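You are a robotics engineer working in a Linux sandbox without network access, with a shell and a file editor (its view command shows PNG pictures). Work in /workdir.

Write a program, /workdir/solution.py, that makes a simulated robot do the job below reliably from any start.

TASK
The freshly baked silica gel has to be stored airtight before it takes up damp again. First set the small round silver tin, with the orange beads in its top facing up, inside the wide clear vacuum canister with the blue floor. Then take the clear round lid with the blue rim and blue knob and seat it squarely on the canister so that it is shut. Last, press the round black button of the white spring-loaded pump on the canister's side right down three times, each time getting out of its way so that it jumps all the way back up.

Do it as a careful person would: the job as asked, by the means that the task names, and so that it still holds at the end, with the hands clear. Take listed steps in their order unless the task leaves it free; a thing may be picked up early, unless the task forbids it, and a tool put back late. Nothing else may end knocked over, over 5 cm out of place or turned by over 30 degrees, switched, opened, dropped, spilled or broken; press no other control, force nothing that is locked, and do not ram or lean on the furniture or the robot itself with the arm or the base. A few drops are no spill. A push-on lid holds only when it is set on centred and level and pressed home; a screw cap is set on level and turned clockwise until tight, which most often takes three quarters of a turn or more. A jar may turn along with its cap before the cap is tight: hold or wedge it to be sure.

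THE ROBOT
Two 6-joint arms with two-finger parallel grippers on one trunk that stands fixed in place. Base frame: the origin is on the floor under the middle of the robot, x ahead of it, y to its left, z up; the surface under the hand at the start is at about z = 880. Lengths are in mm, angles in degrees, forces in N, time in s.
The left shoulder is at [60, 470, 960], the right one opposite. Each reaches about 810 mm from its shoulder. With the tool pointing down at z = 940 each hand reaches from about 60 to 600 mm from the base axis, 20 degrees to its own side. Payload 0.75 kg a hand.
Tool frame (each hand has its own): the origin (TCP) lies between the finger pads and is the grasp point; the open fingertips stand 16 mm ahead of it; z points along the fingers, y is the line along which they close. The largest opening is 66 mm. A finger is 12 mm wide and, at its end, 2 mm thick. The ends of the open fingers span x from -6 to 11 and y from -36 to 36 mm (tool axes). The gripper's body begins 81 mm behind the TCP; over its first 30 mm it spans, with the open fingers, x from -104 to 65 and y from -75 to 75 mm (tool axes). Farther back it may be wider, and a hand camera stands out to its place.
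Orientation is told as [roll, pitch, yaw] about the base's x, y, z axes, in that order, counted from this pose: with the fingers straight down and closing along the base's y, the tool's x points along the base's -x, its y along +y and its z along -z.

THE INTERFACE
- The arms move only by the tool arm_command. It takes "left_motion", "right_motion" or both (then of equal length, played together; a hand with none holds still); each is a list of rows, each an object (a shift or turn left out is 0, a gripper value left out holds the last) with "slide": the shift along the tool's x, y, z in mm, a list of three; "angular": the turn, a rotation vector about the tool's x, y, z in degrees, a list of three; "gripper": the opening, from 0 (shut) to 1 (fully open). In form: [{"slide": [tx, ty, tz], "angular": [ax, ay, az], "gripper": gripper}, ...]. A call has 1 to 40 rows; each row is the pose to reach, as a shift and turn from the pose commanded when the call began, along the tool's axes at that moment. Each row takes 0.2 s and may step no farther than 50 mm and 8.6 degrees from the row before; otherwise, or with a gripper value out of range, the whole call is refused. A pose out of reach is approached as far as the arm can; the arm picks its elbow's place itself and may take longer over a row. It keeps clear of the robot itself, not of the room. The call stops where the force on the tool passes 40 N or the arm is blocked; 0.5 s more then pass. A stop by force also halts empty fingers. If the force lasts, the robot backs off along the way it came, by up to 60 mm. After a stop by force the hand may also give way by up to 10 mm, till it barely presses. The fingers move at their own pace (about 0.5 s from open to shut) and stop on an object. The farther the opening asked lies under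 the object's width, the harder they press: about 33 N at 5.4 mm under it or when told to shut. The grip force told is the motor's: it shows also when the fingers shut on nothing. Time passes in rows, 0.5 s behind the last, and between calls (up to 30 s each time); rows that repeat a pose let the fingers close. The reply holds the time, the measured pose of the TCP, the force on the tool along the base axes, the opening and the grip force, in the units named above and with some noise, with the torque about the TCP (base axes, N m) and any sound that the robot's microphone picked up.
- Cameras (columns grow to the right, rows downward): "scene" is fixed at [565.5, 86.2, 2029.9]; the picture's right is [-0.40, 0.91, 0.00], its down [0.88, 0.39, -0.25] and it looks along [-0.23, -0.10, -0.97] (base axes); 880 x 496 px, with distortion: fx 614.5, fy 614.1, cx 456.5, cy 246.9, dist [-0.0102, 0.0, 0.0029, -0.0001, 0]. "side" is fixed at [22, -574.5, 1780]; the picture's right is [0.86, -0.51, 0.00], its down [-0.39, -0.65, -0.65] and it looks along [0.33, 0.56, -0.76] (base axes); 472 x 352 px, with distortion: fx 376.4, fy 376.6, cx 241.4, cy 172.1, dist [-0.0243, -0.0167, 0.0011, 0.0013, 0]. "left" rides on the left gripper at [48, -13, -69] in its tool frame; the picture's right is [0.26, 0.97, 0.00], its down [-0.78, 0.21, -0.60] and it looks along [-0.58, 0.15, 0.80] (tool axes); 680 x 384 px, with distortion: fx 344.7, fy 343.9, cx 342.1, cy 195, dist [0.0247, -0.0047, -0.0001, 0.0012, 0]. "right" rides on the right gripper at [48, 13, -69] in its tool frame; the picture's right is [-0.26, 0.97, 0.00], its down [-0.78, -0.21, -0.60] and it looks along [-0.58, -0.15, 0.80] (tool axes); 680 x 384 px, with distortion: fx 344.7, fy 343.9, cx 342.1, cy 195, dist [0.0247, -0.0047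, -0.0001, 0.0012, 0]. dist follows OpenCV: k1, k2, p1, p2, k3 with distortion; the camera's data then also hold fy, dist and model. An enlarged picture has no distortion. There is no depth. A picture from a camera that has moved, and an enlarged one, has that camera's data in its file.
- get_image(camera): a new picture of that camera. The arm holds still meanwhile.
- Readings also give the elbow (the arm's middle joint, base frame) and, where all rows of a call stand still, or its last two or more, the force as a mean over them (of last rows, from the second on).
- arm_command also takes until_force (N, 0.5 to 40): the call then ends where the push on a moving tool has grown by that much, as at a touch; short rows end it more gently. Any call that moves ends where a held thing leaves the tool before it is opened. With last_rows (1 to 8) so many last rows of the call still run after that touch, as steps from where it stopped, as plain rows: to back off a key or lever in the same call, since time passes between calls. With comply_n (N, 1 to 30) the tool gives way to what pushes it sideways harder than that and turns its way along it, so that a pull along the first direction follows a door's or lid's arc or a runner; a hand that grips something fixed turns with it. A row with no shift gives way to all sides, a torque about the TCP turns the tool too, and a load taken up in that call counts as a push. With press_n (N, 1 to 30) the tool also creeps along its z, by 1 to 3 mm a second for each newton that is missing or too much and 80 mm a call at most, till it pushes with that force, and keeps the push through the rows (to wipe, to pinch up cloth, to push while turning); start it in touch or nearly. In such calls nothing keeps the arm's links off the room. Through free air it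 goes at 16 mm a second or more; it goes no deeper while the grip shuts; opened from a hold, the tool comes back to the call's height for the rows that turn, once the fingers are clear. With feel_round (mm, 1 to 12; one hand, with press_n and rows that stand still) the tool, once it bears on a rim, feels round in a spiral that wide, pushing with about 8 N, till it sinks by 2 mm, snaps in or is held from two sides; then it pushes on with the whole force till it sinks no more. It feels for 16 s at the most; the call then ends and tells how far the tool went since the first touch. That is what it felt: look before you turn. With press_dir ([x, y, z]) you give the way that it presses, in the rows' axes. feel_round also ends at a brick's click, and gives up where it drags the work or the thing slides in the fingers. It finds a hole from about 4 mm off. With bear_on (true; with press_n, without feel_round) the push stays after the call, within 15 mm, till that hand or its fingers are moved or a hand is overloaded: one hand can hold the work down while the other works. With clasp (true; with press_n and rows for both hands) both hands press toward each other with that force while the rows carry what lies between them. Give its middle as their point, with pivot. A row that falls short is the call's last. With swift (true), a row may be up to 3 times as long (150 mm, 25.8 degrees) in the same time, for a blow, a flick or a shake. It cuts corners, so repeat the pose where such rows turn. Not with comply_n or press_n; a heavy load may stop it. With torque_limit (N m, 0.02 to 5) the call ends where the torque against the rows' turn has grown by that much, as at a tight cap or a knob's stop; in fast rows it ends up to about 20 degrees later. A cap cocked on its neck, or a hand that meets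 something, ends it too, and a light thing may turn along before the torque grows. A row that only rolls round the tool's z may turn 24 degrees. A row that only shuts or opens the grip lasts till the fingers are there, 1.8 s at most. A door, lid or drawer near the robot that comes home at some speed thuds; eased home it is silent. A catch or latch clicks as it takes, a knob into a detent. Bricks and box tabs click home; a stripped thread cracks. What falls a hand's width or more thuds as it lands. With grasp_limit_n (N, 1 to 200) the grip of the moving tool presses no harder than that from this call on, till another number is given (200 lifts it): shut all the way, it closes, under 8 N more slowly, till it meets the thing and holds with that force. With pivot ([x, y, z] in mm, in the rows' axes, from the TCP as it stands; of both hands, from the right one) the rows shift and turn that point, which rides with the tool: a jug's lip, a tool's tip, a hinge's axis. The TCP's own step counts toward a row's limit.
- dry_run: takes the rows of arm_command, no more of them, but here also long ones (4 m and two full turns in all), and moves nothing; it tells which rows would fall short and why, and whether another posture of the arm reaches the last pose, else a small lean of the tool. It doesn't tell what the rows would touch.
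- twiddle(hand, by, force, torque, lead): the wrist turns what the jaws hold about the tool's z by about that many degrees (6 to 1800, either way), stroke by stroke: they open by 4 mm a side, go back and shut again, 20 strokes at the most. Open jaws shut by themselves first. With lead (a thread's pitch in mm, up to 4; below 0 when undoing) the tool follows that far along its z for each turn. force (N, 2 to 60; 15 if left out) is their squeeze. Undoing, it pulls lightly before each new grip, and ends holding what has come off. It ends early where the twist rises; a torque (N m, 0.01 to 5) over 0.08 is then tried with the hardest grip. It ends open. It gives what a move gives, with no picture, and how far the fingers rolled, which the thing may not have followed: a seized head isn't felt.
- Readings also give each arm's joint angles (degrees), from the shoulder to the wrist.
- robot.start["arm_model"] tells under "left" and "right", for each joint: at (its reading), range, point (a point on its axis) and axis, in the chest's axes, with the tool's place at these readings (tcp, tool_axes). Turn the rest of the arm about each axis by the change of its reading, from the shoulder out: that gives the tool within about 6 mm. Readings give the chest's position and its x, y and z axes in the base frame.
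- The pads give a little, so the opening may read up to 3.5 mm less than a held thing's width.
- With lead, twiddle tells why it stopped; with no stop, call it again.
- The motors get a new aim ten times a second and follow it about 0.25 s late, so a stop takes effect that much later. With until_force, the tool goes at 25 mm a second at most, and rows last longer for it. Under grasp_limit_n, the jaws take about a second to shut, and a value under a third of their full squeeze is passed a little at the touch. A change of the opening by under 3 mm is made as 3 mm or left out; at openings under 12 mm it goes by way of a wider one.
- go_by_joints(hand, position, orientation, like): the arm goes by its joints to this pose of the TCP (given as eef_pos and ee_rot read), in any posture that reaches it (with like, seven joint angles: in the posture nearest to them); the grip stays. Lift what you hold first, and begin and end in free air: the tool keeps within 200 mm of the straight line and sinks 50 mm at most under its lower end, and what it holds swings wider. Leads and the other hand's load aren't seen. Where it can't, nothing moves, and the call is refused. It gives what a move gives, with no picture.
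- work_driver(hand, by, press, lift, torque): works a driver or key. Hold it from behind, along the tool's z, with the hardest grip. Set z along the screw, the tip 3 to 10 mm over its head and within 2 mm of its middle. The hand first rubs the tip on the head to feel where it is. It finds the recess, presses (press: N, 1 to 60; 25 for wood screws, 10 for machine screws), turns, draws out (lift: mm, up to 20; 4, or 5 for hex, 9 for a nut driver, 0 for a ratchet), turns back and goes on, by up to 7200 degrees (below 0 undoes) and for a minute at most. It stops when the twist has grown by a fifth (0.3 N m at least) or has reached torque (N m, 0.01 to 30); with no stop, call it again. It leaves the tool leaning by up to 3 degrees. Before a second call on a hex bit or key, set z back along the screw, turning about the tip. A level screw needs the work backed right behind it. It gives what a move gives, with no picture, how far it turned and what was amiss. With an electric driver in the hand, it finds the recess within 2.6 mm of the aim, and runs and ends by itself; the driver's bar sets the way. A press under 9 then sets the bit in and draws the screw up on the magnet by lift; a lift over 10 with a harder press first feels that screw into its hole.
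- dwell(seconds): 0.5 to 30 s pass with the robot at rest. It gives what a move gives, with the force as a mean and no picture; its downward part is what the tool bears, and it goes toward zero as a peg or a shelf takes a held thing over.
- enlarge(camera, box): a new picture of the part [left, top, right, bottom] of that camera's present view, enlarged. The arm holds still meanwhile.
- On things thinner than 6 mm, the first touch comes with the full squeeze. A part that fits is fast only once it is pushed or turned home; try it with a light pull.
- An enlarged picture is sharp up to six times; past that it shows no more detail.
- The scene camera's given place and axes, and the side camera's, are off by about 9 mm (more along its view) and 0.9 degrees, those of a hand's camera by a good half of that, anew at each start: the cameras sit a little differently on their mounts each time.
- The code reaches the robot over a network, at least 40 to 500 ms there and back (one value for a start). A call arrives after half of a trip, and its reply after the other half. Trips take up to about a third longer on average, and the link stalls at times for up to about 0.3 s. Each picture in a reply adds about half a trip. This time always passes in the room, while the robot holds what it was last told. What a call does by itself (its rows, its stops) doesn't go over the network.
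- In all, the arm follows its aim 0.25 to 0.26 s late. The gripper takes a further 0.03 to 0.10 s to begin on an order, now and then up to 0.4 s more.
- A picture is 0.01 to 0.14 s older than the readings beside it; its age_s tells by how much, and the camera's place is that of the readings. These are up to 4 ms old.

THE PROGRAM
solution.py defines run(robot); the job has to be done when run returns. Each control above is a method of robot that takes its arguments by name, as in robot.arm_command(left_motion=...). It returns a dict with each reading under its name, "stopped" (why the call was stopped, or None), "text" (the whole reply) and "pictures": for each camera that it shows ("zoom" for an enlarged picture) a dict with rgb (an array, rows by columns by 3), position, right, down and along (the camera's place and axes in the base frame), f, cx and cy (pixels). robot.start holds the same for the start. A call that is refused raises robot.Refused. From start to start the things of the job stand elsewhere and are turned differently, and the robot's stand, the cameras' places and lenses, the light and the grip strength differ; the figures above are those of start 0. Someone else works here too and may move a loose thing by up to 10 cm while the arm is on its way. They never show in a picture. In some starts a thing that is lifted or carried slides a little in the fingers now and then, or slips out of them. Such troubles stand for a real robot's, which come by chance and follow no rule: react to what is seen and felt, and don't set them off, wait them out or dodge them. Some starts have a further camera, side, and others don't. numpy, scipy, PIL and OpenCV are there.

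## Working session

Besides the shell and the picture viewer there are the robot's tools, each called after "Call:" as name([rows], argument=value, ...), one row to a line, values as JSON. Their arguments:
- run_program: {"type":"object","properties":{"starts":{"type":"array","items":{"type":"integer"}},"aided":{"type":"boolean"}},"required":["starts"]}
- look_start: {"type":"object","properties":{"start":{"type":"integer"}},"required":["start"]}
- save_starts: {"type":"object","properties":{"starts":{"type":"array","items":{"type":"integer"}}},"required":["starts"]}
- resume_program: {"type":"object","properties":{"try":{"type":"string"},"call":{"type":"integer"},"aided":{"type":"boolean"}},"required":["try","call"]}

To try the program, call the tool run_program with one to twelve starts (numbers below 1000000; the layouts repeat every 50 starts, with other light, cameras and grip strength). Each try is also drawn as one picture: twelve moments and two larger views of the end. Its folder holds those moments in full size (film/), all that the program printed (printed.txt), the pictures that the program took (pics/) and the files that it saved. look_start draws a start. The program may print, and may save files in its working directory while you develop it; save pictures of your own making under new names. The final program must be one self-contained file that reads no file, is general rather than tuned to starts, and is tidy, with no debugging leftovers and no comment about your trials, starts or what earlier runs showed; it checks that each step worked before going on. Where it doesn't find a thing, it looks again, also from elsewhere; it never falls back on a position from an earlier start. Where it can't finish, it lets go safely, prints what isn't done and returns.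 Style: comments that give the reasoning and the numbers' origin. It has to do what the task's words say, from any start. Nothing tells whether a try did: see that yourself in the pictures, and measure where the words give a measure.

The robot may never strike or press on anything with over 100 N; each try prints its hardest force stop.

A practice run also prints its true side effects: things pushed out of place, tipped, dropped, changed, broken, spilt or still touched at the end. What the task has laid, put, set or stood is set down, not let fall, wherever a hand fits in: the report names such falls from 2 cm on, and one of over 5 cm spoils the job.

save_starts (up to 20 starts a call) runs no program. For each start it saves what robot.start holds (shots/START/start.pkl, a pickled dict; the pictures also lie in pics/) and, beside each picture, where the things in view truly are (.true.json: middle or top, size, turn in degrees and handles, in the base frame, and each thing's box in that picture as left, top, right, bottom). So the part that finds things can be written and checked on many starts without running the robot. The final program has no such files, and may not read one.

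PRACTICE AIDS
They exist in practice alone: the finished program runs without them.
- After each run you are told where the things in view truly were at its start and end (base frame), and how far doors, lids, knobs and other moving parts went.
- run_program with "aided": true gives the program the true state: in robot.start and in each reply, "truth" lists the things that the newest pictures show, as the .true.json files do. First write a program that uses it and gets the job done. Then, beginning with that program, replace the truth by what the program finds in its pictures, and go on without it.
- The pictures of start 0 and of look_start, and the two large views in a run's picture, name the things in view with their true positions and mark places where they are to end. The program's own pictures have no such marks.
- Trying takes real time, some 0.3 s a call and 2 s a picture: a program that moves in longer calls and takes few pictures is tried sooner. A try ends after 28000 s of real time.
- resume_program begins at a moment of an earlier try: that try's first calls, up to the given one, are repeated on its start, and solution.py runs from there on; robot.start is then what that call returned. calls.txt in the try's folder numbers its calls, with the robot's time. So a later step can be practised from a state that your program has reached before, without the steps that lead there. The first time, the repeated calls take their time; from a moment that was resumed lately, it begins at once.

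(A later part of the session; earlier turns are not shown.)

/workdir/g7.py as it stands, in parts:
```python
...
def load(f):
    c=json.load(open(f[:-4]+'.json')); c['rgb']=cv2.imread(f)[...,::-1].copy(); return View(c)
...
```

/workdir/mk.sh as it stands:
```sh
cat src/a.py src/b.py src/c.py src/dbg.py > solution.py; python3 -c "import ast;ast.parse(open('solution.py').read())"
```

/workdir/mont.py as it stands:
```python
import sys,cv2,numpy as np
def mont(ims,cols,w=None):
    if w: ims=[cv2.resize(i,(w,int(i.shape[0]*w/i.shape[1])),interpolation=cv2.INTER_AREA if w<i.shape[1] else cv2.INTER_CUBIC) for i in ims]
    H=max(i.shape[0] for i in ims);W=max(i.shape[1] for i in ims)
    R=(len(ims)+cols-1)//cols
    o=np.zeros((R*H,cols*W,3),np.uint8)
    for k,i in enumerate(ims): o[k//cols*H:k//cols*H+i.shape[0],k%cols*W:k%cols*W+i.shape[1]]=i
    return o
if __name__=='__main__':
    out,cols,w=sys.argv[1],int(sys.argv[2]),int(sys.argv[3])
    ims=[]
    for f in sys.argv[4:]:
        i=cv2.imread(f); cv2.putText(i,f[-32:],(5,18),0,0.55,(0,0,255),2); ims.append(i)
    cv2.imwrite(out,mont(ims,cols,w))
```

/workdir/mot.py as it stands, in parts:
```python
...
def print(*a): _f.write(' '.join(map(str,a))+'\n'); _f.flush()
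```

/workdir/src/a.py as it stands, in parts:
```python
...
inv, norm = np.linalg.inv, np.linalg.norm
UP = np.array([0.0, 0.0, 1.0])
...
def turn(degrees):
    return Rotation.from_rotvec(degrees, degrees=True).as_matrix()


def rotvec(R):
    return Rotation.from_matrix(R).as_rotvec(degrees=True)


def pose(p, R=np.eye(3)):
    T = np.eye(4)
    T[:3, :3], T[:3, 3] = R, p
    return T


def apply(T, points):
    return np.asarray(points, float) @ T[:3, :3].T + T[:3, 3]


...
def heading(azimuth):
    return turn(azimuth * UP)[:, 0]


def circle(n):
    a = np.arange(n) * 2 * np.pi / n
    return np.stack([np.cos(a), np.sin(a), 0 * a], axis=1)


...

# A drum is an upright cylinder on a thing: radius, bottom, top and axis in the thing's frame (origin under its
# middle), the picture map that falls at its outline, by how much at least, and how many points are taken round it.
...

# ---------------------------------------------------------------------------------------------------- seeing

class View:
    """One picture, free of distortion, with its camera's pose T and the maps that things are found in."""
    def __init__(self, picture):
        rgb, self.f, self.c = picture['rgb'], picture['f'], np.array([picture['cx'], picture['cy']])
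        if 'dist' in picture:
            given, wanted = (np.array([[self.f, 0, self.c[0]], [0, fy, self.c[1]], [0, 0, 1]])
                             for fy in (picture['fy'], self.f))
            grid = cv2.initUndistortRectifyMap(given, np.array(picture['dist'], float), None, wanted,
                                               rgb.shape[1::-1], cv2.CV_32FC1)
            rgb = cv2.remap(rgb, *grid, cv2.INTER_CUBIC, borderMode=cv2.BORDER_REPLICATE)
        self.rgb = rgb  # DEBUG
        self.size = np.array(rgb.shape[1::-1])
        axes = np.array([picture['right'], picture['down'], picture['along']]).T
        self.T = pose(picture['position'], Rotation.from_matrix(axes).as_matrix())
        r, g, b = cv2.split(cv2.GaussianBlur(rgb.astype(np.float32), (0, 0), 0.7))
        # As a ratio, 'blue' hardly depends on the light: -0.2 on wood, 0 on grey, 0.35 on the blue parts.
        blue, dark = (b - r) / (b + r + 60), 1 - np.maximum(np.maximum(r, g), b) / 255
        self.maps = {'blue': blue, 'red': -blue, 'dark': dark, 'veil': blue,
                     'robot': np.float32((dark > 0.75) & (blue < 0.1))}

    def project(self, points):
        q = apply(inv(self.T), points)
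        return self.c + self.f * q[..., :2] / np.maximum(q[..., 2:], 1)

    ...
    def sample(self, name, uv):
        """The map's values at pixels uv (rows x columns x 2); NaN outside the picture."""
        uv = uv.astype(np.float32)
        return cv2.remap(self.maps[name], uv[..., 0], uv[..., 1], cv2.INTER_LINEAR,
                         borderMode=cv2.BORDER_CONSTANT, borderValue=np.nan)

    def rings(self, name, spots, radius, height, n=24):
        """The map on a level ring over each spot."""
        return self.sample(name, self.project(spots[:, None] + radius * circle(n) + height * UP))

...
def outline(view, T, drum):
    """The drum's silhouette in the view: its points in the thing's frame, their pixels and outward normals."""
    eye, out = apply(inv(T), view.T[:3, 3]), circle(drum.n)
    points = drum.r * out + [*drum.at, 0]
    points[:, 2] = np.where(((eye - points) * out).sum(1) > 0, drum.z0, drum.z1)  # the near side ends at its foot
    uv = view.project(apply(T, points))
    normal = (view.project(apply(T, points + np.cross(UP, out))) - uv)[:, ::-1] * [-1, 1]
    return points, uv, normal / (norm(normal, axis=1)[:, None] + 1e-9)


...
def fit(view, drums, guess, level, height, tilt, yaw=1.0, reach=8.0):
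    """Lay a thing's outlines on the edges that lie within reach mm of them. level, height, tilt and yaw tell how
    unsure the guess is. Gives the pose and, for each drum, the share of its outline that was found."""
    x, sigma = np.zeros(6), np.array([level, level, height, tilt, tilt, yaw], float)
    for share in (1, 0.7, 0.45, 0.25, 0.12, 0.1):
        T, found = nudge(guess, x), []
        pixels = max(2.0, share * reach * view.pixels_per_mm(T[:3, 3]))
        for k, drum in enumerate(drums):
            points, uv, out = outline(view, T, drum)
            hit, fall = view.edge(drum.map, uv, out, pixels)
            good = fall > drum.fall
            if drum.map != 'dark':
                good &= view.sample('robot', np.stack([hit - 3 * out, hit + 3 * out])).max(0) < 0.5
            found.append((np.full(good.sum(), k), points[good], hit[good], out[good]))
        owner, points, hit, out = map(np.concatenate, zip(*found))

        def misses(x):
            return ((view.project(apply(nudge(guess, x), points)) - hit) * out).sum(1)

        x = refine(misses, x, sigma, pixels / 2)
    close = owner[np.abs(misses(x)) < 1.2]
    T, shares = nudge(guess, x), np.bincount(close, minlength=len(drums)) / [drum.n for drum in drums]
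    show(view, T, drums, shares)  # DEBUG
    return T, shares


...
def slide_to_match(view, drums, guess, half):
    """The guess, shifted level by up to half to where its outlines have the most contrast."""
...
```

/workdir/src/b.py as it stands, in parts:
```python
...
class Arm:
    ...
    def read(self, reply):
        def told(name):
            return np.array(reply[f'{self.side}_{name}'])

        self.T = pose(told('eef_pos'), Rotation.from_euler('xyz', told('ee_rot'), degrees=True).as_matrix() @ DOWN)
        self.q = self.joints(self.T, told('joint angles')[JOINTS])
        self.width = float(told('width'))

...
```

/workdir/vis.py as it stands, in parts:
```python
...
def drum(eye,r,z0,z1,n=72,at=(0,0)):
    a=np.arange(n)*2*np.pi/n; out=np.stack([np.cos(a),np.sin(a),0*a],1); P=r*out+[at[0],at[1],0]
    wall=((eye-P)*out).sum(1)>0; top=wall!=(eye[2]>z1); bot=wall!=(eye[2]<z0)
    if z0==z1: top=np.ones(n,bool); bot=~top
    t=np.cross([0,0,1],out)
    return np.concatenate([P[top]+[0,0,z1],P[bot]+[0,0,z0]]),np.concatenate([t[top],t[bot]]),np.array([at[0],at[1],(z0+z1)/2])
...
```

```bash
cd /workdir && python3 - <<'EOF'
import pickle, numpy as np
np.set_printoptions(precision=2, suppress=True, linewidth=200)
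L = pickle.load(open('runs/019_start22/jlog.pkl', 'rb'))
for l in L:
    print((l[2]-l[1])[[1,2,4]], (-(l[6][:3].T @ l[7][:3] / 1000 + l[6][3:].T @ l[7][3:]))[[1,2,4]], l[7], l[1][[1,2,4]])
EOF
```

```text
[-0.  0. -0.] [8.47 7.15 2.17] [ 3.3  -2.5  16.1   0.01  0.46 -0.08] [18.25 84.86 41.73]
[ 0.19  0.32 -0.11] [9.71 8.24 2.53] [ 4.1  -2.7  18.4   0.05  0.48  0.01] [18.24 85.06 41.14]
[0.41 0.45 0.04] [10.73  8.51  2.47] [ 2.7  -1.4  20.    0.07  0.41  0.01] [18.2  85.43 40.31]
[0.77 0.43 0.09] [12.42  9.78  2.9 ] [ 2.4  -1.7  22.9  -0.08  0.44 -0.09] [18.04 85.93 39.57]
[0.98 0.65 0.18] [13.    9.43  2.54] [ 0.3   0.5  23.7  -0.1   0.46 -0.08] [18.05 86.2  38.8 ]
[1.24 0.8  0.37] [15.15 12.16  3.82] [ 3.5  -2.4  27.6  -0.16  0.4  -0.03] [18.   86.51 37.93]
[1.62 0.78 0.5 ] [16.39 13.14  4.13] [ 3.7  -2.5  29.9  -0.07  0.39 -0.03] [17.84 86.98 37.12]
[ 1.56  0.74 -0.07] [13.22  7.14  1.18] [-6.    8.2  23.2   0.15  0.07 -0.02] [17.84 87.03 36.98]
[1.9 1.2 1.1] [13.86  8.95  2.74] [-5.9   1.7  22.9  -0.76 -0.42  0.23] [17.86 86.96 37.13]
[ 1.41  0.92 -0.23] [12.77  7.31  1.36] [-6.1   4.9  22.6   0.07  0.2   0.11] [17.88 86.93 37.14]
[ 1.41  0.53 -0.11] [11.02  3.36 -0.37] [-15.1   11.2   17.8   -0.2   -0.34   0.09] [17.88 86.92 37.14]
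[1.94 0.64 0.79] [11.96  5.24  0.79] [-12.     8.2   19.2   -0.77  -0.26  -0.32] [17.85 87.05 36.93]
[1.96 0.78 0.77] [14.42  9.96  2.66] [-1.2   2.2  25.8  -0.09  0.28 -0.28] [17.85 87.05 36.93]
[1.69 1.06 0.6 ] [15.04 13.58  4.79] [ 9.4  -4.2  27.7   0.21  0.08  0.15] [17.83 87.09 36.92]
[1.88 0.74 0.41] [16.39 13.01  4.14] [ 2.7  -2.7  29.6   0.38 -0.13  0.1 ] [17.82 87.34 36.29]
[1.95 0.18 1.63] [10.46  6.51  2.01] [-2.7   5.1  17.   -0.07 -0.88  0.18] [17.83 87.13 36.78]
[2.04 1.04 0.83] [14.13 12.05  3.99] [ 3.3  -6.5  26.    0.42  0.01  0.33] [17.83 87.22 36.61]
[1.94 0.38 0.74] [10.28  3.84  0.29] [-9.9  11.6  16.3  -0.69 -0.23 -0.26] [17.83 87.2  36.6 ]
[1.8  0.87 1.15] [11.53  6.98  2.04] [-7.    1.8  18.8  -0.68 -0.4   0.3 ] [17.88 87.11 36.75]
[1.7  1.19 1.43] [12.6  10.64  4.15] [ 3.6  -2.7  21.2  -0.71 -0.48  0.35] [17.87 87.15 36.71]
[1.64 1.18 0.43] [14.55 10.97  3.29] [-0.7  -2.7  26.2   0.28 -0.04  0.31] [17.88 87.2  36.55]
[1.36 0.54 0.57] [12.11 10.06  3.23] [ 5.9  -0.4  22.3  -0.22  0.54 -0.28] [17.95 86.94 37.04]
[1.59 0.7  1.05] [10.8   7.07  2.29] [-2.2   3.8  17.6  -0.21 -0.82  0.21] [17.95 86.94 37.04]
[1.5  0.98 1.12] [13.62 11.89  4.07] [ 7.2  -3.   25.    0.37 -0.06  0.32] [17.94 86.96 37.03]
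[1.55 0.89 0.56] [14.2  11.01  3.31] [ 2.6  -0.8  25.9   0.05  0.33 -0.26] [17.97 86.98 36.89]
[1.81 1.15 0.35] [16.65 13.1   4.11] [ 3.3  -1.5  30.1  -0.05  0.28 -0.15] [17.95 87.16 36.43]
[2.2  1.06 0.66] [18.09 15.02  5.  ] [ 4.9  -4.6  32.8   0.08  0.16 -0.08] [17.8  87.68 35.45]
[2.53 1.05 0.93] [19.9  16.05  5.27] [ 4.4  -3.2  35.8   0.06  0.12 -0.06] [17.72 88.1  34.51]
[2.81 1.22 0.88] [20.9  16.11  5.1 ] [ 2.3  -1.6  37.4   0.03  0.16 -0.07] [17.69 88.34 33.9 ]
[3.14 1.35 0.82] [21.24 16.67  5.4 ] [ 2.9  -2.6  38.   -0.02  0.17 -0.05] [17.64 88.61 33.29]
```

```bash
cd /workdir && cat > lib.py <<'EOF'
import pickle, glob, sys, time
import numpy as np, cv2
exec(''.join(l for f in ('a', 'b', 'c') for l in open(f'/workdir/src/{f}.py') if not l.rstrip().endswith('# DEBUG')))
np.set_printoptions(precision=2, suppress=True, linewidth=200)
def load(path):
    png, f, c, camT, T, truth = pickle.load(open(path, 'rb'))
    rgb = cv2.imdecode(png, 1)
    v = View({'rgb': rgb, 'f': f, 'cx': c[0], 'cy': c[1], 'right': camT[:3, 0], 'down': camT[:3, 1], 'along': camT[:3, 2], 'position': camT[:3, 3]})
    v.rgb = rgb
    return v, T, truth
def draw(v, T, drums, scale=1):
    im = cv2.resize(v.rgb[..., ::-1].copy(), None, fx=scale, fy=scale, interpolation=cv2.INTER_CUBIC)
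    for d in drums:
        for u in outline(v, T, d)[1]:
            u = (u + 0.5) * scale - 0.5
            if np.abs(u).max() < 5000: cv2.circle(im, (int(u[0] * 8), int(u[1] * 8)), 6, (0, 0, 255), -1, cv2.LINE_AA, 3)
    return im
EOF
R=runs/016_start30; python3 mont.py v/a.png 2 680 $R/fit_016_lid.jpg $R/fit_019_lid.jpg $R/fit_031_lid.jpg $R/fit_034_lid.jpg
```

```text
(no output)
```

View /workdir/v/a.png

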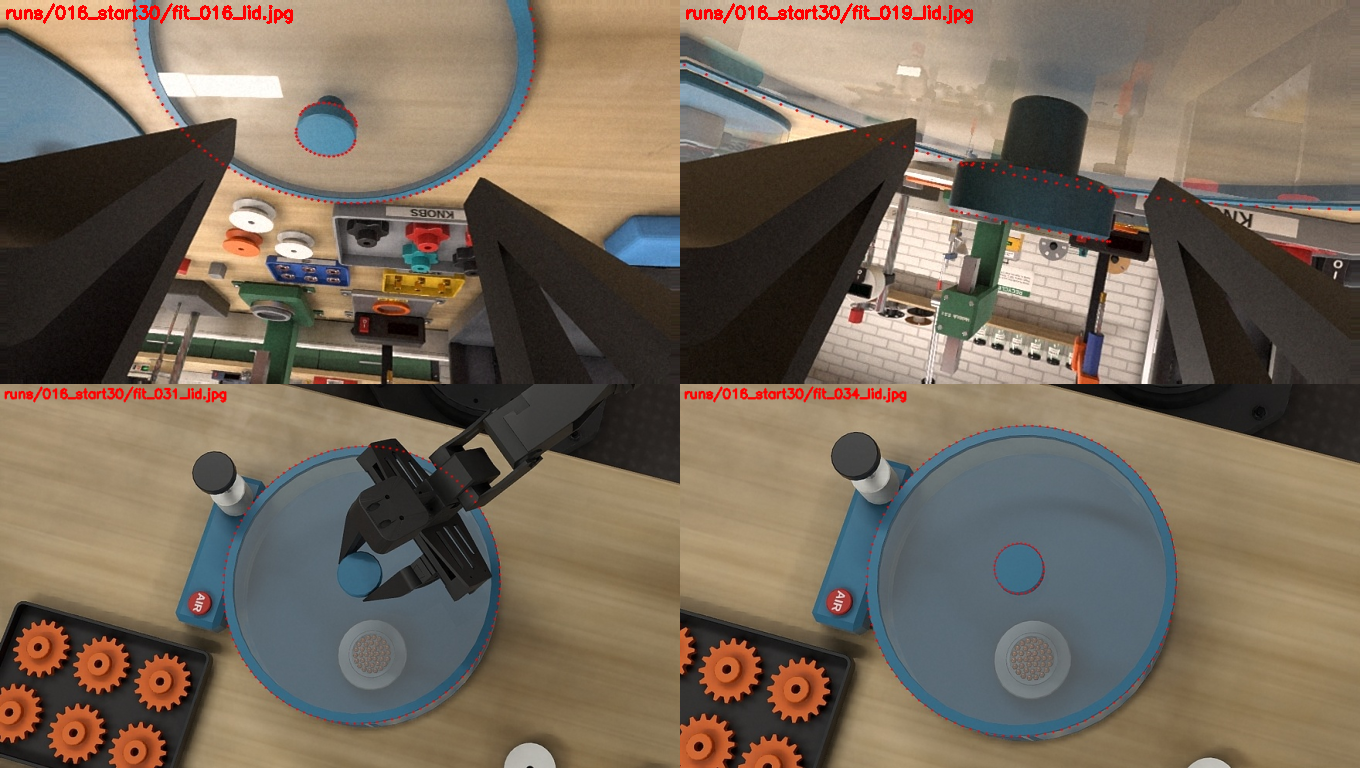

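```bash
cd /workdir && cat > t5.py <<'EOF'
from lib import *
for p in ['016_start30/fit_015_lid', '016_start8/fit_029_lid', '016_start5/fit_015_lid', '016_start22/fit_015_lid', '016_start30/fit_034_lid', '016_start30/fit_016_lid', '016_start8/fit_030_lid']:
    try: v, T, tr = load(f'runs/{p}.pkl')
    except Exception as e: print(e); continue
    eye = apply(inv(T), v.T[:3, 3]); a0 = np.degrees(np.arctan2(eye[1], eye[0]))
    print(p, 'eye', eye.round())
    r = np.arange(108, 134, 0.25)
    out = []
    for a in range(0, 360, 45):
        P = np.array([[apply(T, x * heading(a0 + a + d) + 6.8 * UP) for x in r] for d in np.arange(-8, 9, 2)])
        prof = np.nanmean(v.sample('blue', v.project(P)), 0); g = prof[4:] - prof[:-4]
        if np.isnan(g).all(): continue
        out.append(f'{a}: in {r[np.nanargmax(g) + 2]:.1f} out {r[np.nanargmin(g) + 2]:.1f} ({prof[0]:.2f} {np.nanmax(prof):.2f} {prof[-1]:.2f})')
    print('   ', ' | '.join(out))
EOF
python3 t5.py 2>&1 | grep -v Warn
```

```text
  prof = np.nanmean(v.sample('blue', v.project(P)), 0); g = prof[4:] - prof[:-4]
016_start30/fit_015_lid eye [ 190. -158. 1114.]
    0: in 117.8 out 126.8 (-0.10 0.31 -0.19) | 45: in 117.8 out 126.5 (-0.09 0.31 -0.15) | 90: in 117.2 out 126.0 (-0.08 0.32 -0.18) | 135: in 117.2 out 126.0 (-0.08 0.32 -0.18) | 180: in 117.5 out 126.0 (-0.09 0.32 -0.18) | 225: in 117.2 out 126.0 (-0.09 0.31 -0.17) | 270: in 117.5 out 126.0 (-0.09 0.29 -0.17) | 315: in 117.8 out 126.2 (-0.09 0.29 -0.17)
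016_start8/fit_029_lid eye [ -64.  180. 1057.]
    0: in 117.8 out 126.5 (-0.07 0.34 -0.17) | 45: in 117.8 out 126.0 (-0.08 0.33 -0.15) | 90: in 117.2 out 126.0 (-0.08 0.31 -0.14) | 135: in 117.2 out 126.0 (-0.07 0.28 -0.14) | 180: in 117.2 out 126.0 (-0.07 0.31 -0.16) | 225: in 117.2 out 125.8 (-0.06 0.32 -0.16) | 270: in 117.2 out 126.2 (-0.06 0.33 -0.17) | 315: in 117.5 out 126.0 (-0.06 0.34 -0.16)
016_start5/fit_015_lid eye [ 134.    5. 1057.]
    0: in 117.5 out 126.0 (-0.12 0.30 nan) | 90: in 117.2 out 126.0 (-0.11 0.31 -0.20) | 135: in 117.5 out 126.0 (-0.12 0.30 -0.20) | 180: in 117.5 out 126.0 (-0.12 0.29 -0.19) | 225: in 117.2 out 126.0 (-0.12 0.25 -0.18) | 270: in 117.2 out 126.0 (-0.12 0.25 -0.18) | 315: in 117.5 out 126.0 (-0.13 0.29 -0.21)
016_start22/fit_015_lid eye [ 134. -362. 1179.]
    0: in 118.0 out 127.5 (-0.12 0.31 -0.20) | 45: in 117.8 out 126.8 (-0.11 0.32 -0.21) | 90: in 117.5 out 126.2 (-0.10 0.31 -0.19) | 135: in 117.5 out 126.0 (-0.08 0.30 -0.19) | 180: in 117.5 out 126.0 (-0.09 0.29 -0.19) | 225: in 117.5 out 126.0 (-0.11 0.30 -0.18) | 270: in 117.5 out 126.2 (-0.12 0.31 -0.18) | 315: in 117.8 out 126.8 (-0.12 0.30 -0.20)
016_start30/fit_034_lid eye [ 153.  134. 1028.]
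    0: in 117.8 out 126.2 (0.08 0.31 -0.18) | 45: in 117.8 out 126.2 (0.11 0.30 -0.16) | 90: in 117.2 out 126.0 (0.08 0.28 -0.16) | 135: in 116.5 out 126.0 (0.04 0.24 -0.13) | 180: in 116.8 out 126.0 (0.04 0.23 -0.14) | 225: in 117.0 out 132.2 (0.06 0.28 0.23) | 270: in 117.0 out 126.0 (0.09 0.29 -0.15) | 315: in 117.8 out 126.2 (0.10 0.30 -0.18)
016_start30/fit_016_lid eye [-162.   39.  190.]
    90: in 117.5 out 126.0 (-0.04 0.13 -0.15) | 135: in 108.5 out 125.8 (-0.06 0.01 -0.09) | 180: in 116.5 out 125.2 (-0.02 0.23 -0.23) | 225: in 117.2 out 125.5 (-0.08 0.30 -0.22) | 270: in 117.8 out 126.0 (-0.11 0.32 -0.22) | 315: in 117.2 out 125.8 (-0.12 0.29 -0.21)
016_start8/fit_030_lid eye [-163.   74.  203.]
    90: in 117.5 out 126.2 (-0.06 0.22 -0.14) | 135: in 108.5 out 125.2 (-0.05 -0.04 -0.07) | 180: in 116.0 out 125.5 (-0.01 0.14 -0.12) | 225: in 117.0 out 128.0 (-0.04 0.27 -0.07) | 270: in 117.5 out 126.0 (-0.07 0.35 -0.18) | 315: in 117.2 out 126.0 (-0.08 0.34 -0.18)
```

```bash
cd /workdir && for r in 015_start1 016_start22 016_start2 016_start5 016_start8 016_start30; do echo $r; sed -n '/store_tin/,/seat_lid/p' runs/$r/log.txt | grep -B1 -A2 "can H" | grep -v "^bare\|mount\|--" | cut -c1-120| tail -3; grep "can S" runs/$r/log.txt | head -1 | cut -c1-120; grep "way in" runs/$r/log.txt | tail -1;  grep "tin H" runs/$r/log.txt | tail -2 | cut -c1-120; grep END runs/$r/log.txt; done; python3 mont.py v/a.png 2 680 runs/016_start8/fit_003_can.jpg runs/016_start8/fit_008_can.jpg runs/016_start22/fit_003_can.jpg runs/016_start30/fit_003_can.jpg
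```

```text
015_start1
  r [ 366 -132 1125] err [ 2.3  5.9 -1.2] [-1.5  0.6  0.2] sag [1 4 3] F [-14 -16 -14] w 66.0  
  fit9 can H [495.2  15.7 883.2] [ 1.9  0.1 -2.7] [0.71 1.   0.42] true [490.0, 10.0, 886.0]
offset [14.6 21.5  7.3]
  fit2 can S [480.7  -5.8 876.1] [-0.74 -0.35  0.8 ] [0.82 1.   1.  ] true [490.0, 10.0, 886.0]
way in 35 0 [24 32  6] 27.68
  fit15 tin H [ 447.  -224.6  886.1] [ 2.9 -0.5 -0. ] [0.54] true [446.0, -224.0, 891.0] 0
  fit16 tin H [ 490.    12.6 1052.1] [-0.9  0.1 15.3] [0.42] true [492.0, 9.0, 1057.0] 4
END [519.0, 46.0, 897.0] 0 [488.0, 9.0, 886.0] [488.0, 9.0, 985.0] 0
016_start22
  fit3 can H [479.6 112.4 877.6] [0.9 1.9 0.8] [0.62 0.94 0.71] true [490.0, 110.0, 886.0]
offset [-18.    8.3  -1.3]
  fit2 can S [497.7 104.2 878.9] [-0.14 -0.4  -0.4 ] [0.82 1.   1.  ] true [490.0, 110.0, 886.0]
way in 50 -10 [24 24  6] 11.32
  fit9 tin H [ 398.5 -127.4  882.6] [ 1.3  0.9 -0. ] [0.5] true [396.0, -123.0, 891.0] 0
  fit10 tin H [ 479.5   96.6 1049.2] [  8.1 -12.2  -2.8] [0.1] true [475.0, 101.0, 1059.0] 15
END [498.0, 141.0, 897.0] 0 [492.0, 111.0, 886.0] [492.0, 111.0, 985.0] 0
016_start2
  fit3 can H [485.3  -2.2 872.5] [-1.6  1.8 -0. ] [0.57 0.97 0.79] true [490.0, 10.0, 886.0]
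offset [-22.3 -10.1 -24. ]
  fit2 can S [507.6   7.9 896.5] [-0.34 -0.6   0.13] [0.82 1.   1.  ] true [490.0, 10.0, 886.0]
way in 35 0 [24 32  6] 27.07
  fit9 tin H [ 505.5 -229.6  878.5] [-0.8  1.2  0. ] [0.42] true [503.0, -224.0, 891.0] 0
  fit10 tin H [ 490.1   11.3 1056.9] [-0.9 -0.1 20.2] [0.24] true [485.0, 17.0, 1070.0] 1
END [510.0, 42.0, 897.0] 0 [491.0, 11.0, 886.0] [491.0, 11.0, 985.0] 0
016_start5
  fit3 can H [479.6   8.2 877.3] [ 0.9  2.7 -0.5] [0.6  0.97 0.79] true [490.0, 10.0, 886.0]
offset [-17.4   4.3   1.6]
  fit2 can S [497.    3.9 875.7] [-0.04 -0.62  0.66] [0.79 0.94 1.  ] true [490.0, 10.0, 886.0]
way in 35 0 [24 32  6] 27.59
  fit9 tin H [ 410.5 -254.5  881.1] [ 2.1  1.5 -0. ] [0.64] true [407.0, -249.0, 891.0] 0
  fit10 tin H [ 484.9   16.6 1051.8] [-1.1  1.  15.5] [0.35] true [484.0, 23.0, 1061.0] 4
END [502.0, 50.0, 897.0] 0 [491.0, 10.0, 886.0] [491.0, 10.0, 984.0] 0
016_start8
  r [ 311 -141 1125] err [ 1.2  2.7 -5.8] [-1.1 -0.  -0. ] sag [ 1  0 -1] F [ -9 -15 -13] w 66.0  
  fit17 can H [423.9  -0.8 889.4] [ 1.8 -3.5 -3.3] [0.65 0.97 0.88] true [405.0, -16.0, 886.0]
offset [ 9.5  5.6 -7.3]
  fit2 can S [414.4  -6.4 896.8] [ 0.15 -0.26 -0.51] [0.81 1.   1.  ] true [405.0, -16.0, 886.0]
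way in 35 -10 [24 24  6] 25.64
  fit23 tin H [ 506.5 -359.4  891.9] [ 1.1 -4.5  0.1] [0.51] true [507.0, -367.0, 891.0] 0
  fit24 tin H [ 450.4   26.5 1046. ] [-0.1 -0.3 30. ] [0.38] true [452.0, 12.0, 1048.0] 5
END [457.0, -4.0, 897.0] 0 [406.0, -34.0, 886.0] [277.0, 483.0, 1133.0] 17
016_start30
  fit3 can H [593.3   1.4 874.4] [-1.5 -0.  -0.6] [0.68 0.53 0.  ] true [590.0, 10.0, 886.0]
offset [  4.4 -11.8   3.9]
  fit2 can S [588.9  13.2 870.5] [ 0.06 -0.35 -0.82] [0.79 1.   1.  ] true [590.0, 10.0, 886.0]
way in 56 -10 [56 32  6] 22.69
  fit9 tin H [ 452.5 -278.8  880.8] [-1.6 -0.8 -0. ] [0.68] true [451.0, -280.0, 891.0] 0
  fit10 tin H [ 616.5    7.3 1054.9] [  8.7 -19.3   6.9] [0.21] true [614.0, 6.0, 1063.0] 18
END [649.0, 30.0, 897.0] 0 [592.0, 10.0, 886.0] [592.0, 10.0, 985.0] 0
```

View /workdir/v/a.png

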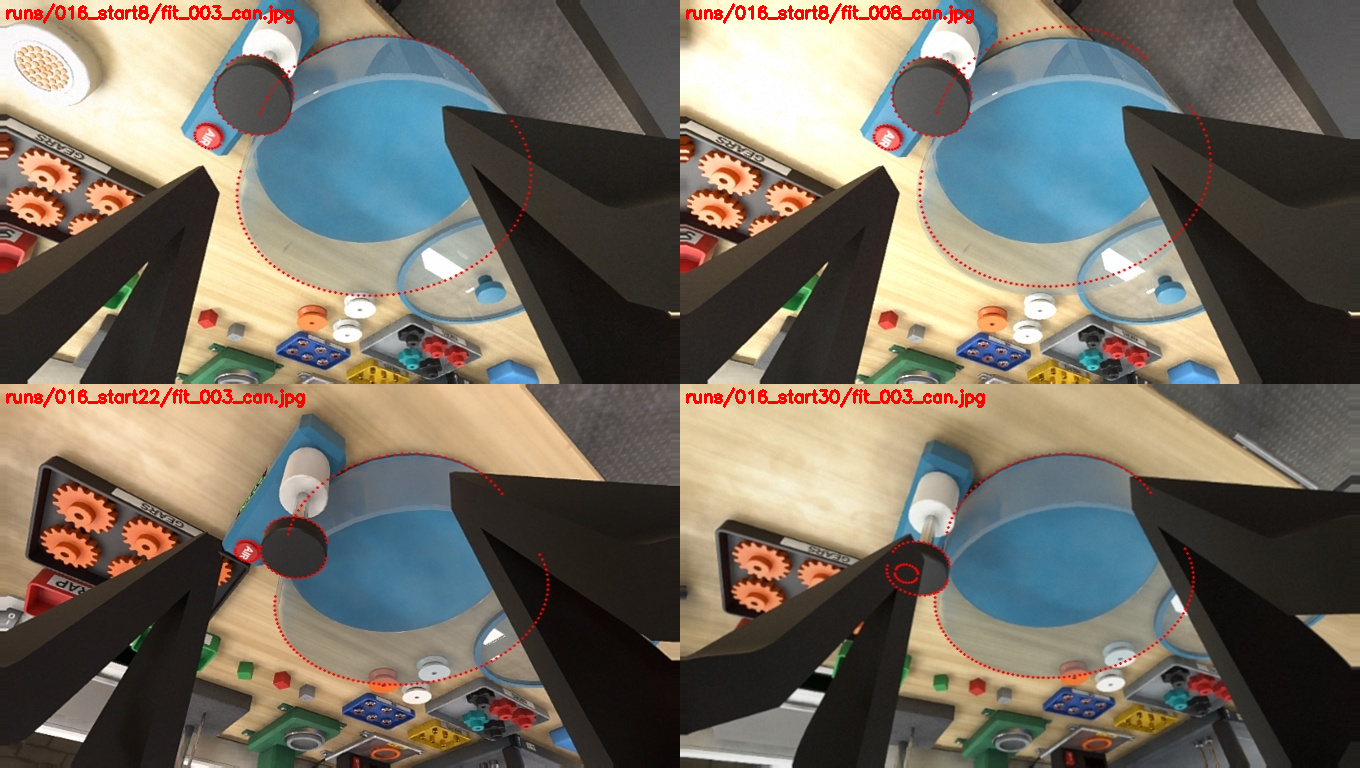

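```bash
cd /workdir && cat > t5.py <<'EOF'
from lib import *
import warnings; warnings.simplefilter('ignore')
for p in ['016_start30/fit_002_can', '016_start8/fit_002_can', '016_start22/fit_002_can', '016_start8/fit_003_can', '016_start22/fit_003_can', '016_start2/fit_003_can']:
    v, T, tr = load(f'runs/{p}.pkl')
    eye = apply(inv(T), v.T[:3, 3]); a0 = np.degrees(np.arctan2(eye[1], eye[0]))
    print(p, 'eye', eye.round())
    r = np.arange(110, 134, 0.25)
    out = []
    for a in range(0, 360, 45):
        P = np.array([[apply(T, x * heading(a0 + a + d) + 6 * UP) for x in r] for d in np.arange(-8, 9, 2)])
        prof = np.nanmean(v.sample('blue', v.project(P)), 0); g = prof[4:] - prof[:-4]
        if np.isnan(g).all(): continue
        k = np.nanargmin(g) + 2
        out.append(f'{a}: {r[k]:.1f} ({prof[max(k-10,0)]:.2f} {prof[min(k+10,len(r)-1)]:.2f})')
    print('   ', ' | '.join(out))
EOF
python3 t5.py; python3 -c "
import pickle; s=pickle.load(open('shots/0/start.pkl','rb')); print(s['arm_model']['left']['range'], s['arm_model']['left']['at'])"
```

```text
016_start30/fit_002_can eye [ 143.  138. 1118.]
    0: 125.8 (0.05 -0.18) | 45: 125.5 (0.15 -0.16) | 90: 125.5 (0.22 0.08) | 135: 125.8 (0.16 0.03) | 180: 125.8 (0.18 0.02) | 225: 121.8 (0.19 0.05) | 270: 125.5 (0.20 0.05) | 315: 125.5 (0.16 -0.18)
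016_start8/fit_002_can eye [ -19.  441. 1062.]
    0: 127.0 (0.05 -0.14) | 45: 126.2 (0.04 -0.12) | 90: 125.8 (0.21 0.06) | 135: 125.5 (0.22 0.01) | 180: 122.0 (0.26 0.11) | 225: 125.2 (0.24 -0.03) | 270: 125.8 (0.21 -0.03) | 315: 126.5 (0.08 -0.15)
016_start22/fit_002_can eye [  96.  -69. 1180.]
    0: 125.8 (0.14 -0.19) | 45: 125.2 (0.19 -0.09) | 90: 130.0 (0.10 -0.08) | 135: 121.8 (0.29 0.15) | 180: 125.5 (0.17 0.03) | 225: 125.8 (0.14 0.03) | 270: 125.8 (0.21 0.06) | 315: 121.5 (0.19 -0.02)
016_start8/fit_003_can eye [-132. -169.  306.]
    0: 126.8 (0.10 -0.15) | 45: 110.5 (-0.01 -0.01) | 90: 125.5 (0.22 0.00) | 135: 124.5 (0.23 -0.02) | 180: 124.5 (0.18 -0.02) | 225: 123.2 (0.28 0.04) | 270: 118.0 (-0.07 -0.07) | 315: 126.2 (0.17 -0.05)
016_start22/fit_003_can eye [-168. -204.  297.]
    0: 127.8 (0.13 -0.19) | 45: 119.5 (-0.06 -0.09) | 90: 125.2 (0.11 -0.01) | 135: 124.2 (0.21 -0.02) | 180: 123.2 (0.18 0.01) | 225: 124.0 (0.18 -0.01) | 270: 119.2 (-0.06 -0.07) | 315: 127.5 (-0.07 -0.15)
016_start2/fit_003_can eye [-148. -144.  303.]
    0: 116.2 (0.02 0.01) | 45: 129.8 (0.24 0.03) | 90: 125.2 (0.18 -0.01) | 135: 124.2 (0.25 0.00) | 180: 124.2 (0.22 0.01) | 225: 123.8 (0.23 0.03) | 270: 125.0 (0.01 -0.05) | 315: 126.0 (0.00 -0.17)
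[[-175.0, 175.0], [-104.0, 70.0], [0.0, 0.0], [2.0, 178.0], [-175.0, 175.0], [-105.0, 126.0], [-175.0, 175.0]] [0.11, -19.25, 0.0, 90.85, -0.08, 108.89, 0.11]
```

```bash
cd /workdir && cp -r src src_v1 && python3 - <<'EOF'
s = open('src/a.py').read()
a = s.index('# A drum is an upright cylinder'); b = s.index('# ---------------------------------------------------------------------------------------------------- seeing')
s = s[:a] + '''# A drum is an upright cylinder on a thing: its radius (below 0 for a hole), bottom, top and axis in the thing's
# frame, whose origin is under its middle; how many points are taken round it; and the picture map that falls at its
# outline, by how much at least and from what value at least. The sizes are the things' own, measured in enlarged
# pictures from several sides.
Drum = namedtuple('Drum', 'r z0 z1 at n map fall least')
FLOOR, RIM, STROKE = 6, 85, 45  # the canister's floor and rim over its foot, and the pump's travel
TIN_TOP = Drum(32.7, 18.5, 18.5, (0, 0), 72, 'blue', 0.025, -1)  # its side mirrors the bench and shows no edge
RING = Drum(126, 0, 6.8, (0, 0), 120, 'blue', 0.04, 0.15)
KNOB = Drum(19.2, 26.6, 37, (0, 0), 36, 'blue', 0.04, -1)
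WALL = Drum(125.4, 0, RIM, (0, 0), 120, 'blue', 0.012, -1)  # clear, but it takes some of the wood's yellow
PLATE = Drum(125, 0, FLOOR, (0, 0), 60, 'blue', 0.04, 0.1)
BUTTON = Drum(18.7, 136.7, 147, (-50, -150), 36, 'dark', 0.06, -1)
VALVE = Drum(11, 42, 46, (55, -150), 24, 'red', 0.1, -1)
TIN = [TIN_TOP, TIN_TOP._replace(map='red', fall=0.06)]  # grey before wood, and grey before the blue parts
RING_EDGES = [RING, RING._replace(r=-117.4, z0=RING.z1)]
LID, PUMP = [*RING_EDGES, KNOB], [BUTTON, VALVE]
BUTTON_ALONE = [BUTTON._replace(at=(0, 0), z0=BUTTON.z0 - BUTTON.z1, z1=0)]  # origin in the middle of its top


''' + s[b:]
s = s.replace("""        self.maps = {'blue': blue, 'red': -blue, 'dark': dark, 'veil': blue,
                     'robot': np.float32((dark > 0.75) & (blue < 0.1))}""", """        self.maps = {'blue': blue, 'red': -blue, 'dark': dark, 'robot': np.float32((dark > 0.75) & (blue < 0.1))}""")
s = s.replace('''    def rings(self, name, spots, radius, height, n=24):
        """The map on a level ring over each spot."""
        return self.sample(name, self.project(spots[:, None] + radius * circle(n) + height * UP))''', '''    def rings(self, name, spots, radius, height, n=24, R=np.eye(3)):
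        """The map on a ring over each spot, level unless R gives its axes there."""
        ring = (radius * circle(n) + height * UP) @ np.swapaxes(R, -1, -2)
        return self.sample(name, self.project(spots[:, None] + ring))''')
s = s.replace('''    normal = (view.project(apply(T, points + np.cross(UP, out))) - uv)[:, ::-1] * [-1, 1]''', '''    normal = (view.project(apply(T, points + np.cross(UP, out))) - uv)[:, ::-1] * [-1, 1]
    normal *= np.sign(apply(inv(T), view.T[:3, 3])[2] - drum.z1)  # seen from below, the outline runs the other way''') if False else s
s = s.replace('''            good = fall > drum.fall
''', '''            good = (fall > drum.fall) & (view.sample(drum.map, (hit - 2 * out)[None])[0] > drum.least)
''')
open('src/a.py', 'w').write(s)
EOF
cat > t6.py <<'EOF'
from lib import *
import warnings; warnings.simplefilter('ignore')
# held lid against truth, relative to the open canister in the same camera
for run in sorted(glob.glob('runs/01[56]_start*')):
    can = None
    for p in sorted(glob.glob(run + '/fit_*.pkl')):
        v, T, tr = load(p)
        if v.T[2, 3] < 1600: continue
        if p.endswith('can.pkl') and can is None:
            can, sh = fit(v, [WALL, *PUMP], T, 5, 15, .7, 2, reach=5); can_true = np.array(tr['vacuum canister inside']['top']) - 6 * UP
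            can2, sh2 = fit(v, [WALL, PLATE, *PUMP], T, 5, 15, .7, 2, reach=5)
            print(run, can[:3, 3], sh, 'with plate', can2[:3, 3] - can[:3, 3], sh2)
        if p.endswith('lid.pkl'):
            true = np.array(tr['canister lid']['centre']) - 18 * UP - can_true
            if norm(true[:2]) > 100: continue
            g = pose(can[:3, 3] + true + [8, -9, 4], turn([2, -2, 0]))
            L, sh = fit(v, RING_EDGES, slide_to_match(v, RING_EDGES, g, 24), 4, 6, 3, reach=4)
            print('   ', p[-11:-8], 'true', true.round(), tr['canister lid'].get('tilt'), 'err', (L[:3, 3] - can[:3, 3] - true).round(1), rotvec(L[:3, :3] @ can[:3, :3].T)[:2].round(1), sh, ' old', (T[:3, 3] - can[:3, 3] - true).round(1))
EOF
python3 t6.py
```

```text
runs/015_start1 [480.72  -5.91 876.04] [0.82 1.   1.  ] with plate [0.03 0.11 0.66] [0.81 0.73 1.   1.  ]
    026 true [-10.  19. 159.] 3 err [-0.7  2.8 -0.2] [ 3.  -0.6] [0.62 0.74]  old [-0.5  2.4  3.6]
    027 true [ -8.  10. 122.] 3 err [-0.   2.2 -0.3] [ 2.3 -1. ] [0.68 0.78]  old [0.2 1.8 3.2]
    028 true [ -1.  -2. 108.] 2 err [-0.1  2.3  0.5] [ 1.8 -0.8] [0.75 0.8 ]  old [-0.1  2.2  0.9]
    029 true [ 0. -2. 96.] 3 err [-0.5  2.3 -0.1] [ 2.  -0.8] [0.75 0.81]  old [-0.5  2.2  0.7]
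    030 true [-1.  0. 88.] 1 err [-0.1  1.   0.7] [ 0.3 -0.9] [0.73 0.82]  old [-0.2  0.9  1.4]
    033 true [-1.  1. 87.] 0 err [-0.9  0.9  0.4] [-0.3 -0.1] [0.84 1.  ]  old [-1.   0.9  2.2]
runs/016_start19 [497.97  17.85 864.02] [0.81 0.97 1.  ] with plate [-0.06  0.04  0.63] [0.81 0.48 0.97 0.96]
runs/016_start2 [507.61   7.88 896.53] [0.82 1.   1.  ] with plate [0.08 0.12 0.38] [0.83 0.63 1.   1.  ]
    020 true [-16.  16. 163.] 4 err [-3.4  0.7  0.4] [-2.4  1.5] [0.79 0.91]  old [-3.3  0.4  1.1]
    021 true [ -4.   9. 128.] 4 err [-3.1  0.4  0.4] [-3.1  2.8] [0.76 0.9 ]  old [-3.   0.2  0.7]
    022 true [  1.   1. 109.] 4 err [-2.3  0.4  0.4] [-3.   2.8] [0.78 0.91]  old [-2.1  0.2  0.9]
    023 true [ 1.  0. 97.] 4 err [-2.  -0.3  0.7] [-3.6  2.9] [0.76 0.9 ]  old [-1.8 -0.4  1.2]
    024 true [ 1.  0. 86.] 0 err [-1.1  0.7  0.5] [-1.3  0.2] [0.74 0.91]  old [-1.2  0.6  0.9]
    027 true [ 0.  0. 87.] 0 err [-1.2  1.1  0.2] [-1.  -0.3] [0.84 1.  ]  old [-1.2  1.   1.8]
runs/016_start22 [497.67 104.16 878.86] [0.83 1.   1.  ] with plate [-0.08  0.12  0.64] [0.82 0.58 1.   1.  ]
    020 true [-27.  12. 166.] 2 err [0.6 0.6 1. ] [ 1.9 -2. ] [0.6  0.81]  old [0.9 0.1 1.3]
    021 true [ -7.   7. 128.] 2 err [0.1 0.5 1.5] [ 0.5 -2. ] [0.74 0.82]  old [0.  0.2 1.5]
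    022 true [ -1.   1. 108.] 2 err [ 0.5 -0.1  1.1] [ 0.4 -1.8] [0.78 0.82]  old [ 0.4 -0.1  1. ]
    023 true [ -1.   0. 100.] 2 err [0.2 0.1 0.6] [ 0.6 -1.6] [0.78 0.83]  old [0.1 0.1 0.2]
    024 true [ 1. -1. 86.] 0 err [-0.2 -0.2  1.8] [ 0.6 -0.3] [0.78 0.82]  old [-0.4 -0.2  1.9]
    027 true [ 1. -1. 87.] 0 err [-0.6  0.2  1.1] [ 0.7 -0.2] [0.88 1.  ]  old [-0.7  0.2  2. ]
runs/016_start30 [588.91  13.16 870.43] [0.79 1.   1.  ] with plate [-0.03  0.06  0.85] [0.79 0.63 1.   1.  ]
    027 true [-24.  14. 164.] 1 err [-0.2  0.5  0.8] [-0.6  0.1] [0.61 0.69]  old [-0.3  0.2  3.1]
    028 true [ -6.   7. 125.] 1 err [-0.4 -0.7  0.7] [-1.3  0. ] [0.67 0.72]  old [-0.6 -0.9  2.6]
    029 true [  0.   1. 108.] 2 err [-0.4 -0.4  0.6] [-1.9  0.2] [0.69 0.81]  old [-0.6 -0.6  1.9]
    030 true [-1.  1. 97.] 1 err [-0.4 -0.6  0.6] [-1.5  0.2] [0.7 0.8]  old [-0.5 -0.7  1.8]
    031 true [ 1. -1. 87.] 0 err [-0.6  0.1  0.2] [-0.2  0.2] [0.68 0.78]  old [-0.8 -0.1  1.4]
    034 true [ 1. -1. 87.] 0 err [-0.5  0.1  0.3] [-0.2  0.1] [0.82 0.93]  old [-0.6  0.   1.5]
runs/016_start5 [497.03   3.92 875.68] [0.79 0.94 1.  ] with plate [-0.04  0.02  0.67] [0.79 0.42 0.94 1.  ]
    020 true [-14.  13. 156.] 4 err [-0.5  1.9  1.5] [ 1.8 -3.3] [0.28 0.66]  old [3.4 6.7 9.1]
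    023 true [-16.  13. 147.] 4 err [-0.4  1.4  2.1] [ 2.2 -3.4] [0.23 0.66]  old [ 5.2  7.5 16.2]
    026 true [-14.  12. 146.] 4 err [-0.2  2.   1.4] [ 2.  -3.1] [0.24 0.66]  old [ 3.8  6.5 11.2]
    031 true [-9. 13. 85.] 0 err [-0.8  0.8  1.5] [-0.3 -0.1] [0.66 0.95]  old [-1.   0.   1.5]
    036 true [-16.  17. 170.] 3 err [-1.4  1.5  1.2] [ 1.7 -2.4] [0.3 0.7]  old [-1.9  0.8  2.8]
    037 true [ -8.   8. 129.] 3 err [-0.2  0.8  0.6] [ 1.1 -2.9] [0.29 0.72]  old [-0.7  0.2  2.9]
    038 true [  1.   0. 107.] 3 err [-0.3  0.7  0.3] [ 0.7 -3.3] [0.35 0.74]  old [-0.7  0.4  3.1]
    039 true [-2. -1. 95.] 3 err [0.1 1.3 0.3] [ 1.2 -2.6] [0.34 0.77]  old [-0.4  0.9  2.9]
    040 true [ 0.  0. 86.] 0 err [-0.9  0.2  0.4] [-0.5  0.1] [0.47 0.82]  old [-1.1 -0.4  0.7]
    043 true [ 0. -1. 86.] 0 err [-0.6  0.9  0.3] [-0.4  0.1] [0.64 0.97]  old [-0.8  0.3  0.4]
runs/016_start8 [414.4   -6.35 896.82] [0.81 1.   1.  ] with plate [0.08 0.05 0.38] [0.81 0.48 1.   0.92]
    034 true [-16.  15. 161.] 4 err [1.1 0.9 1.2] [ 1.6 -3. ] [0.42 0.69]  old [ 5.2 10.  11.8]
    035 true [-11.  -1. 114.] 3 err [-0.   2.2  4.1] [ 1.4 -2.2] [0.47 0.65]  old [ 3.8 12.4 18.5]
    036 true [ -5. -12.  92.] 3 err [0.4 2.4 4.5] [ 1.  -2.2] [0.48 0.67]  old [ 2.3 14.4 19.1]
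    037 true [ -4. -15.  89.] 2 err [0.4 2.  3.3] [ 1.1 -0.9] [0.48 0.72]  old [ 1.6 15.7 19.1]
    040 true [-16.   3. 146.] 6 err [-0.7  2.8  3.2] [5.9 1.1] [0.47 0.69]  old [-0.2 21.4 22.7]
    041 true [ -7. -12. 107.] 5 err [-0.3  3.2  4.3] [5.3 1.5] [0.49 0.7 ]  old [-0.1 22.8 25.1]
    042 true [  0. -24.  90.] 2 err [-0.1  2.   3.4] [2.2 0.1] [0.5  0.72]  old [-0.8 27.  30.3]
    043 true [  2. -27.  85.] 0 err [-0.5  0.8  3.1] [-0.   0.3] [0.52 0.76]  old [-3.5 26.9 33.7]
    046 true [-11. -11. 134.] 18 err [-3.8  7.5  6.1] [ 1.6 -0.5] [0.12 0.1 ]  old [-7.8 43.6 37.4]
    049 true [ -7. -14. 126.] 8 err [-3.  12.6 12.4] [ 6.  -0.7] [0.35 0.41]  old [-0.1 31.4 32.4]
    050 true [ -5. -27. 100.] 7 err [-2.  12.4 12.7] [ 5.1 -0.8] [0.35 0.4 ]  old [ 0.3 35.9 37.8]
    051 true [  3. -42.  85.] 0 err [-0.   0.6  2.1] [-0.1  0.3] [0.49 0.71]  old [-5.8 37.9 38.3]
    054 true [-14. -31. 128.] 5 err [-0.4  1.8  0.8] [4.8 0.6] [0.45 0.69]  old [-0.9 31.5 33.8]
    057 true [-12. -41. 134.] 13 err [ 2.9 -6.7 -1.6] [-7.1 -4.9] [0.35 0.29]  old [ 4.7 47.6 37.3]
    060 true [-11. -42. 131.] 16 err [ 3.6 -9.9 -3.5] [-9.1 -5.9] [0.34 0.38]  old [ 5.2 46.6 35.2]
```

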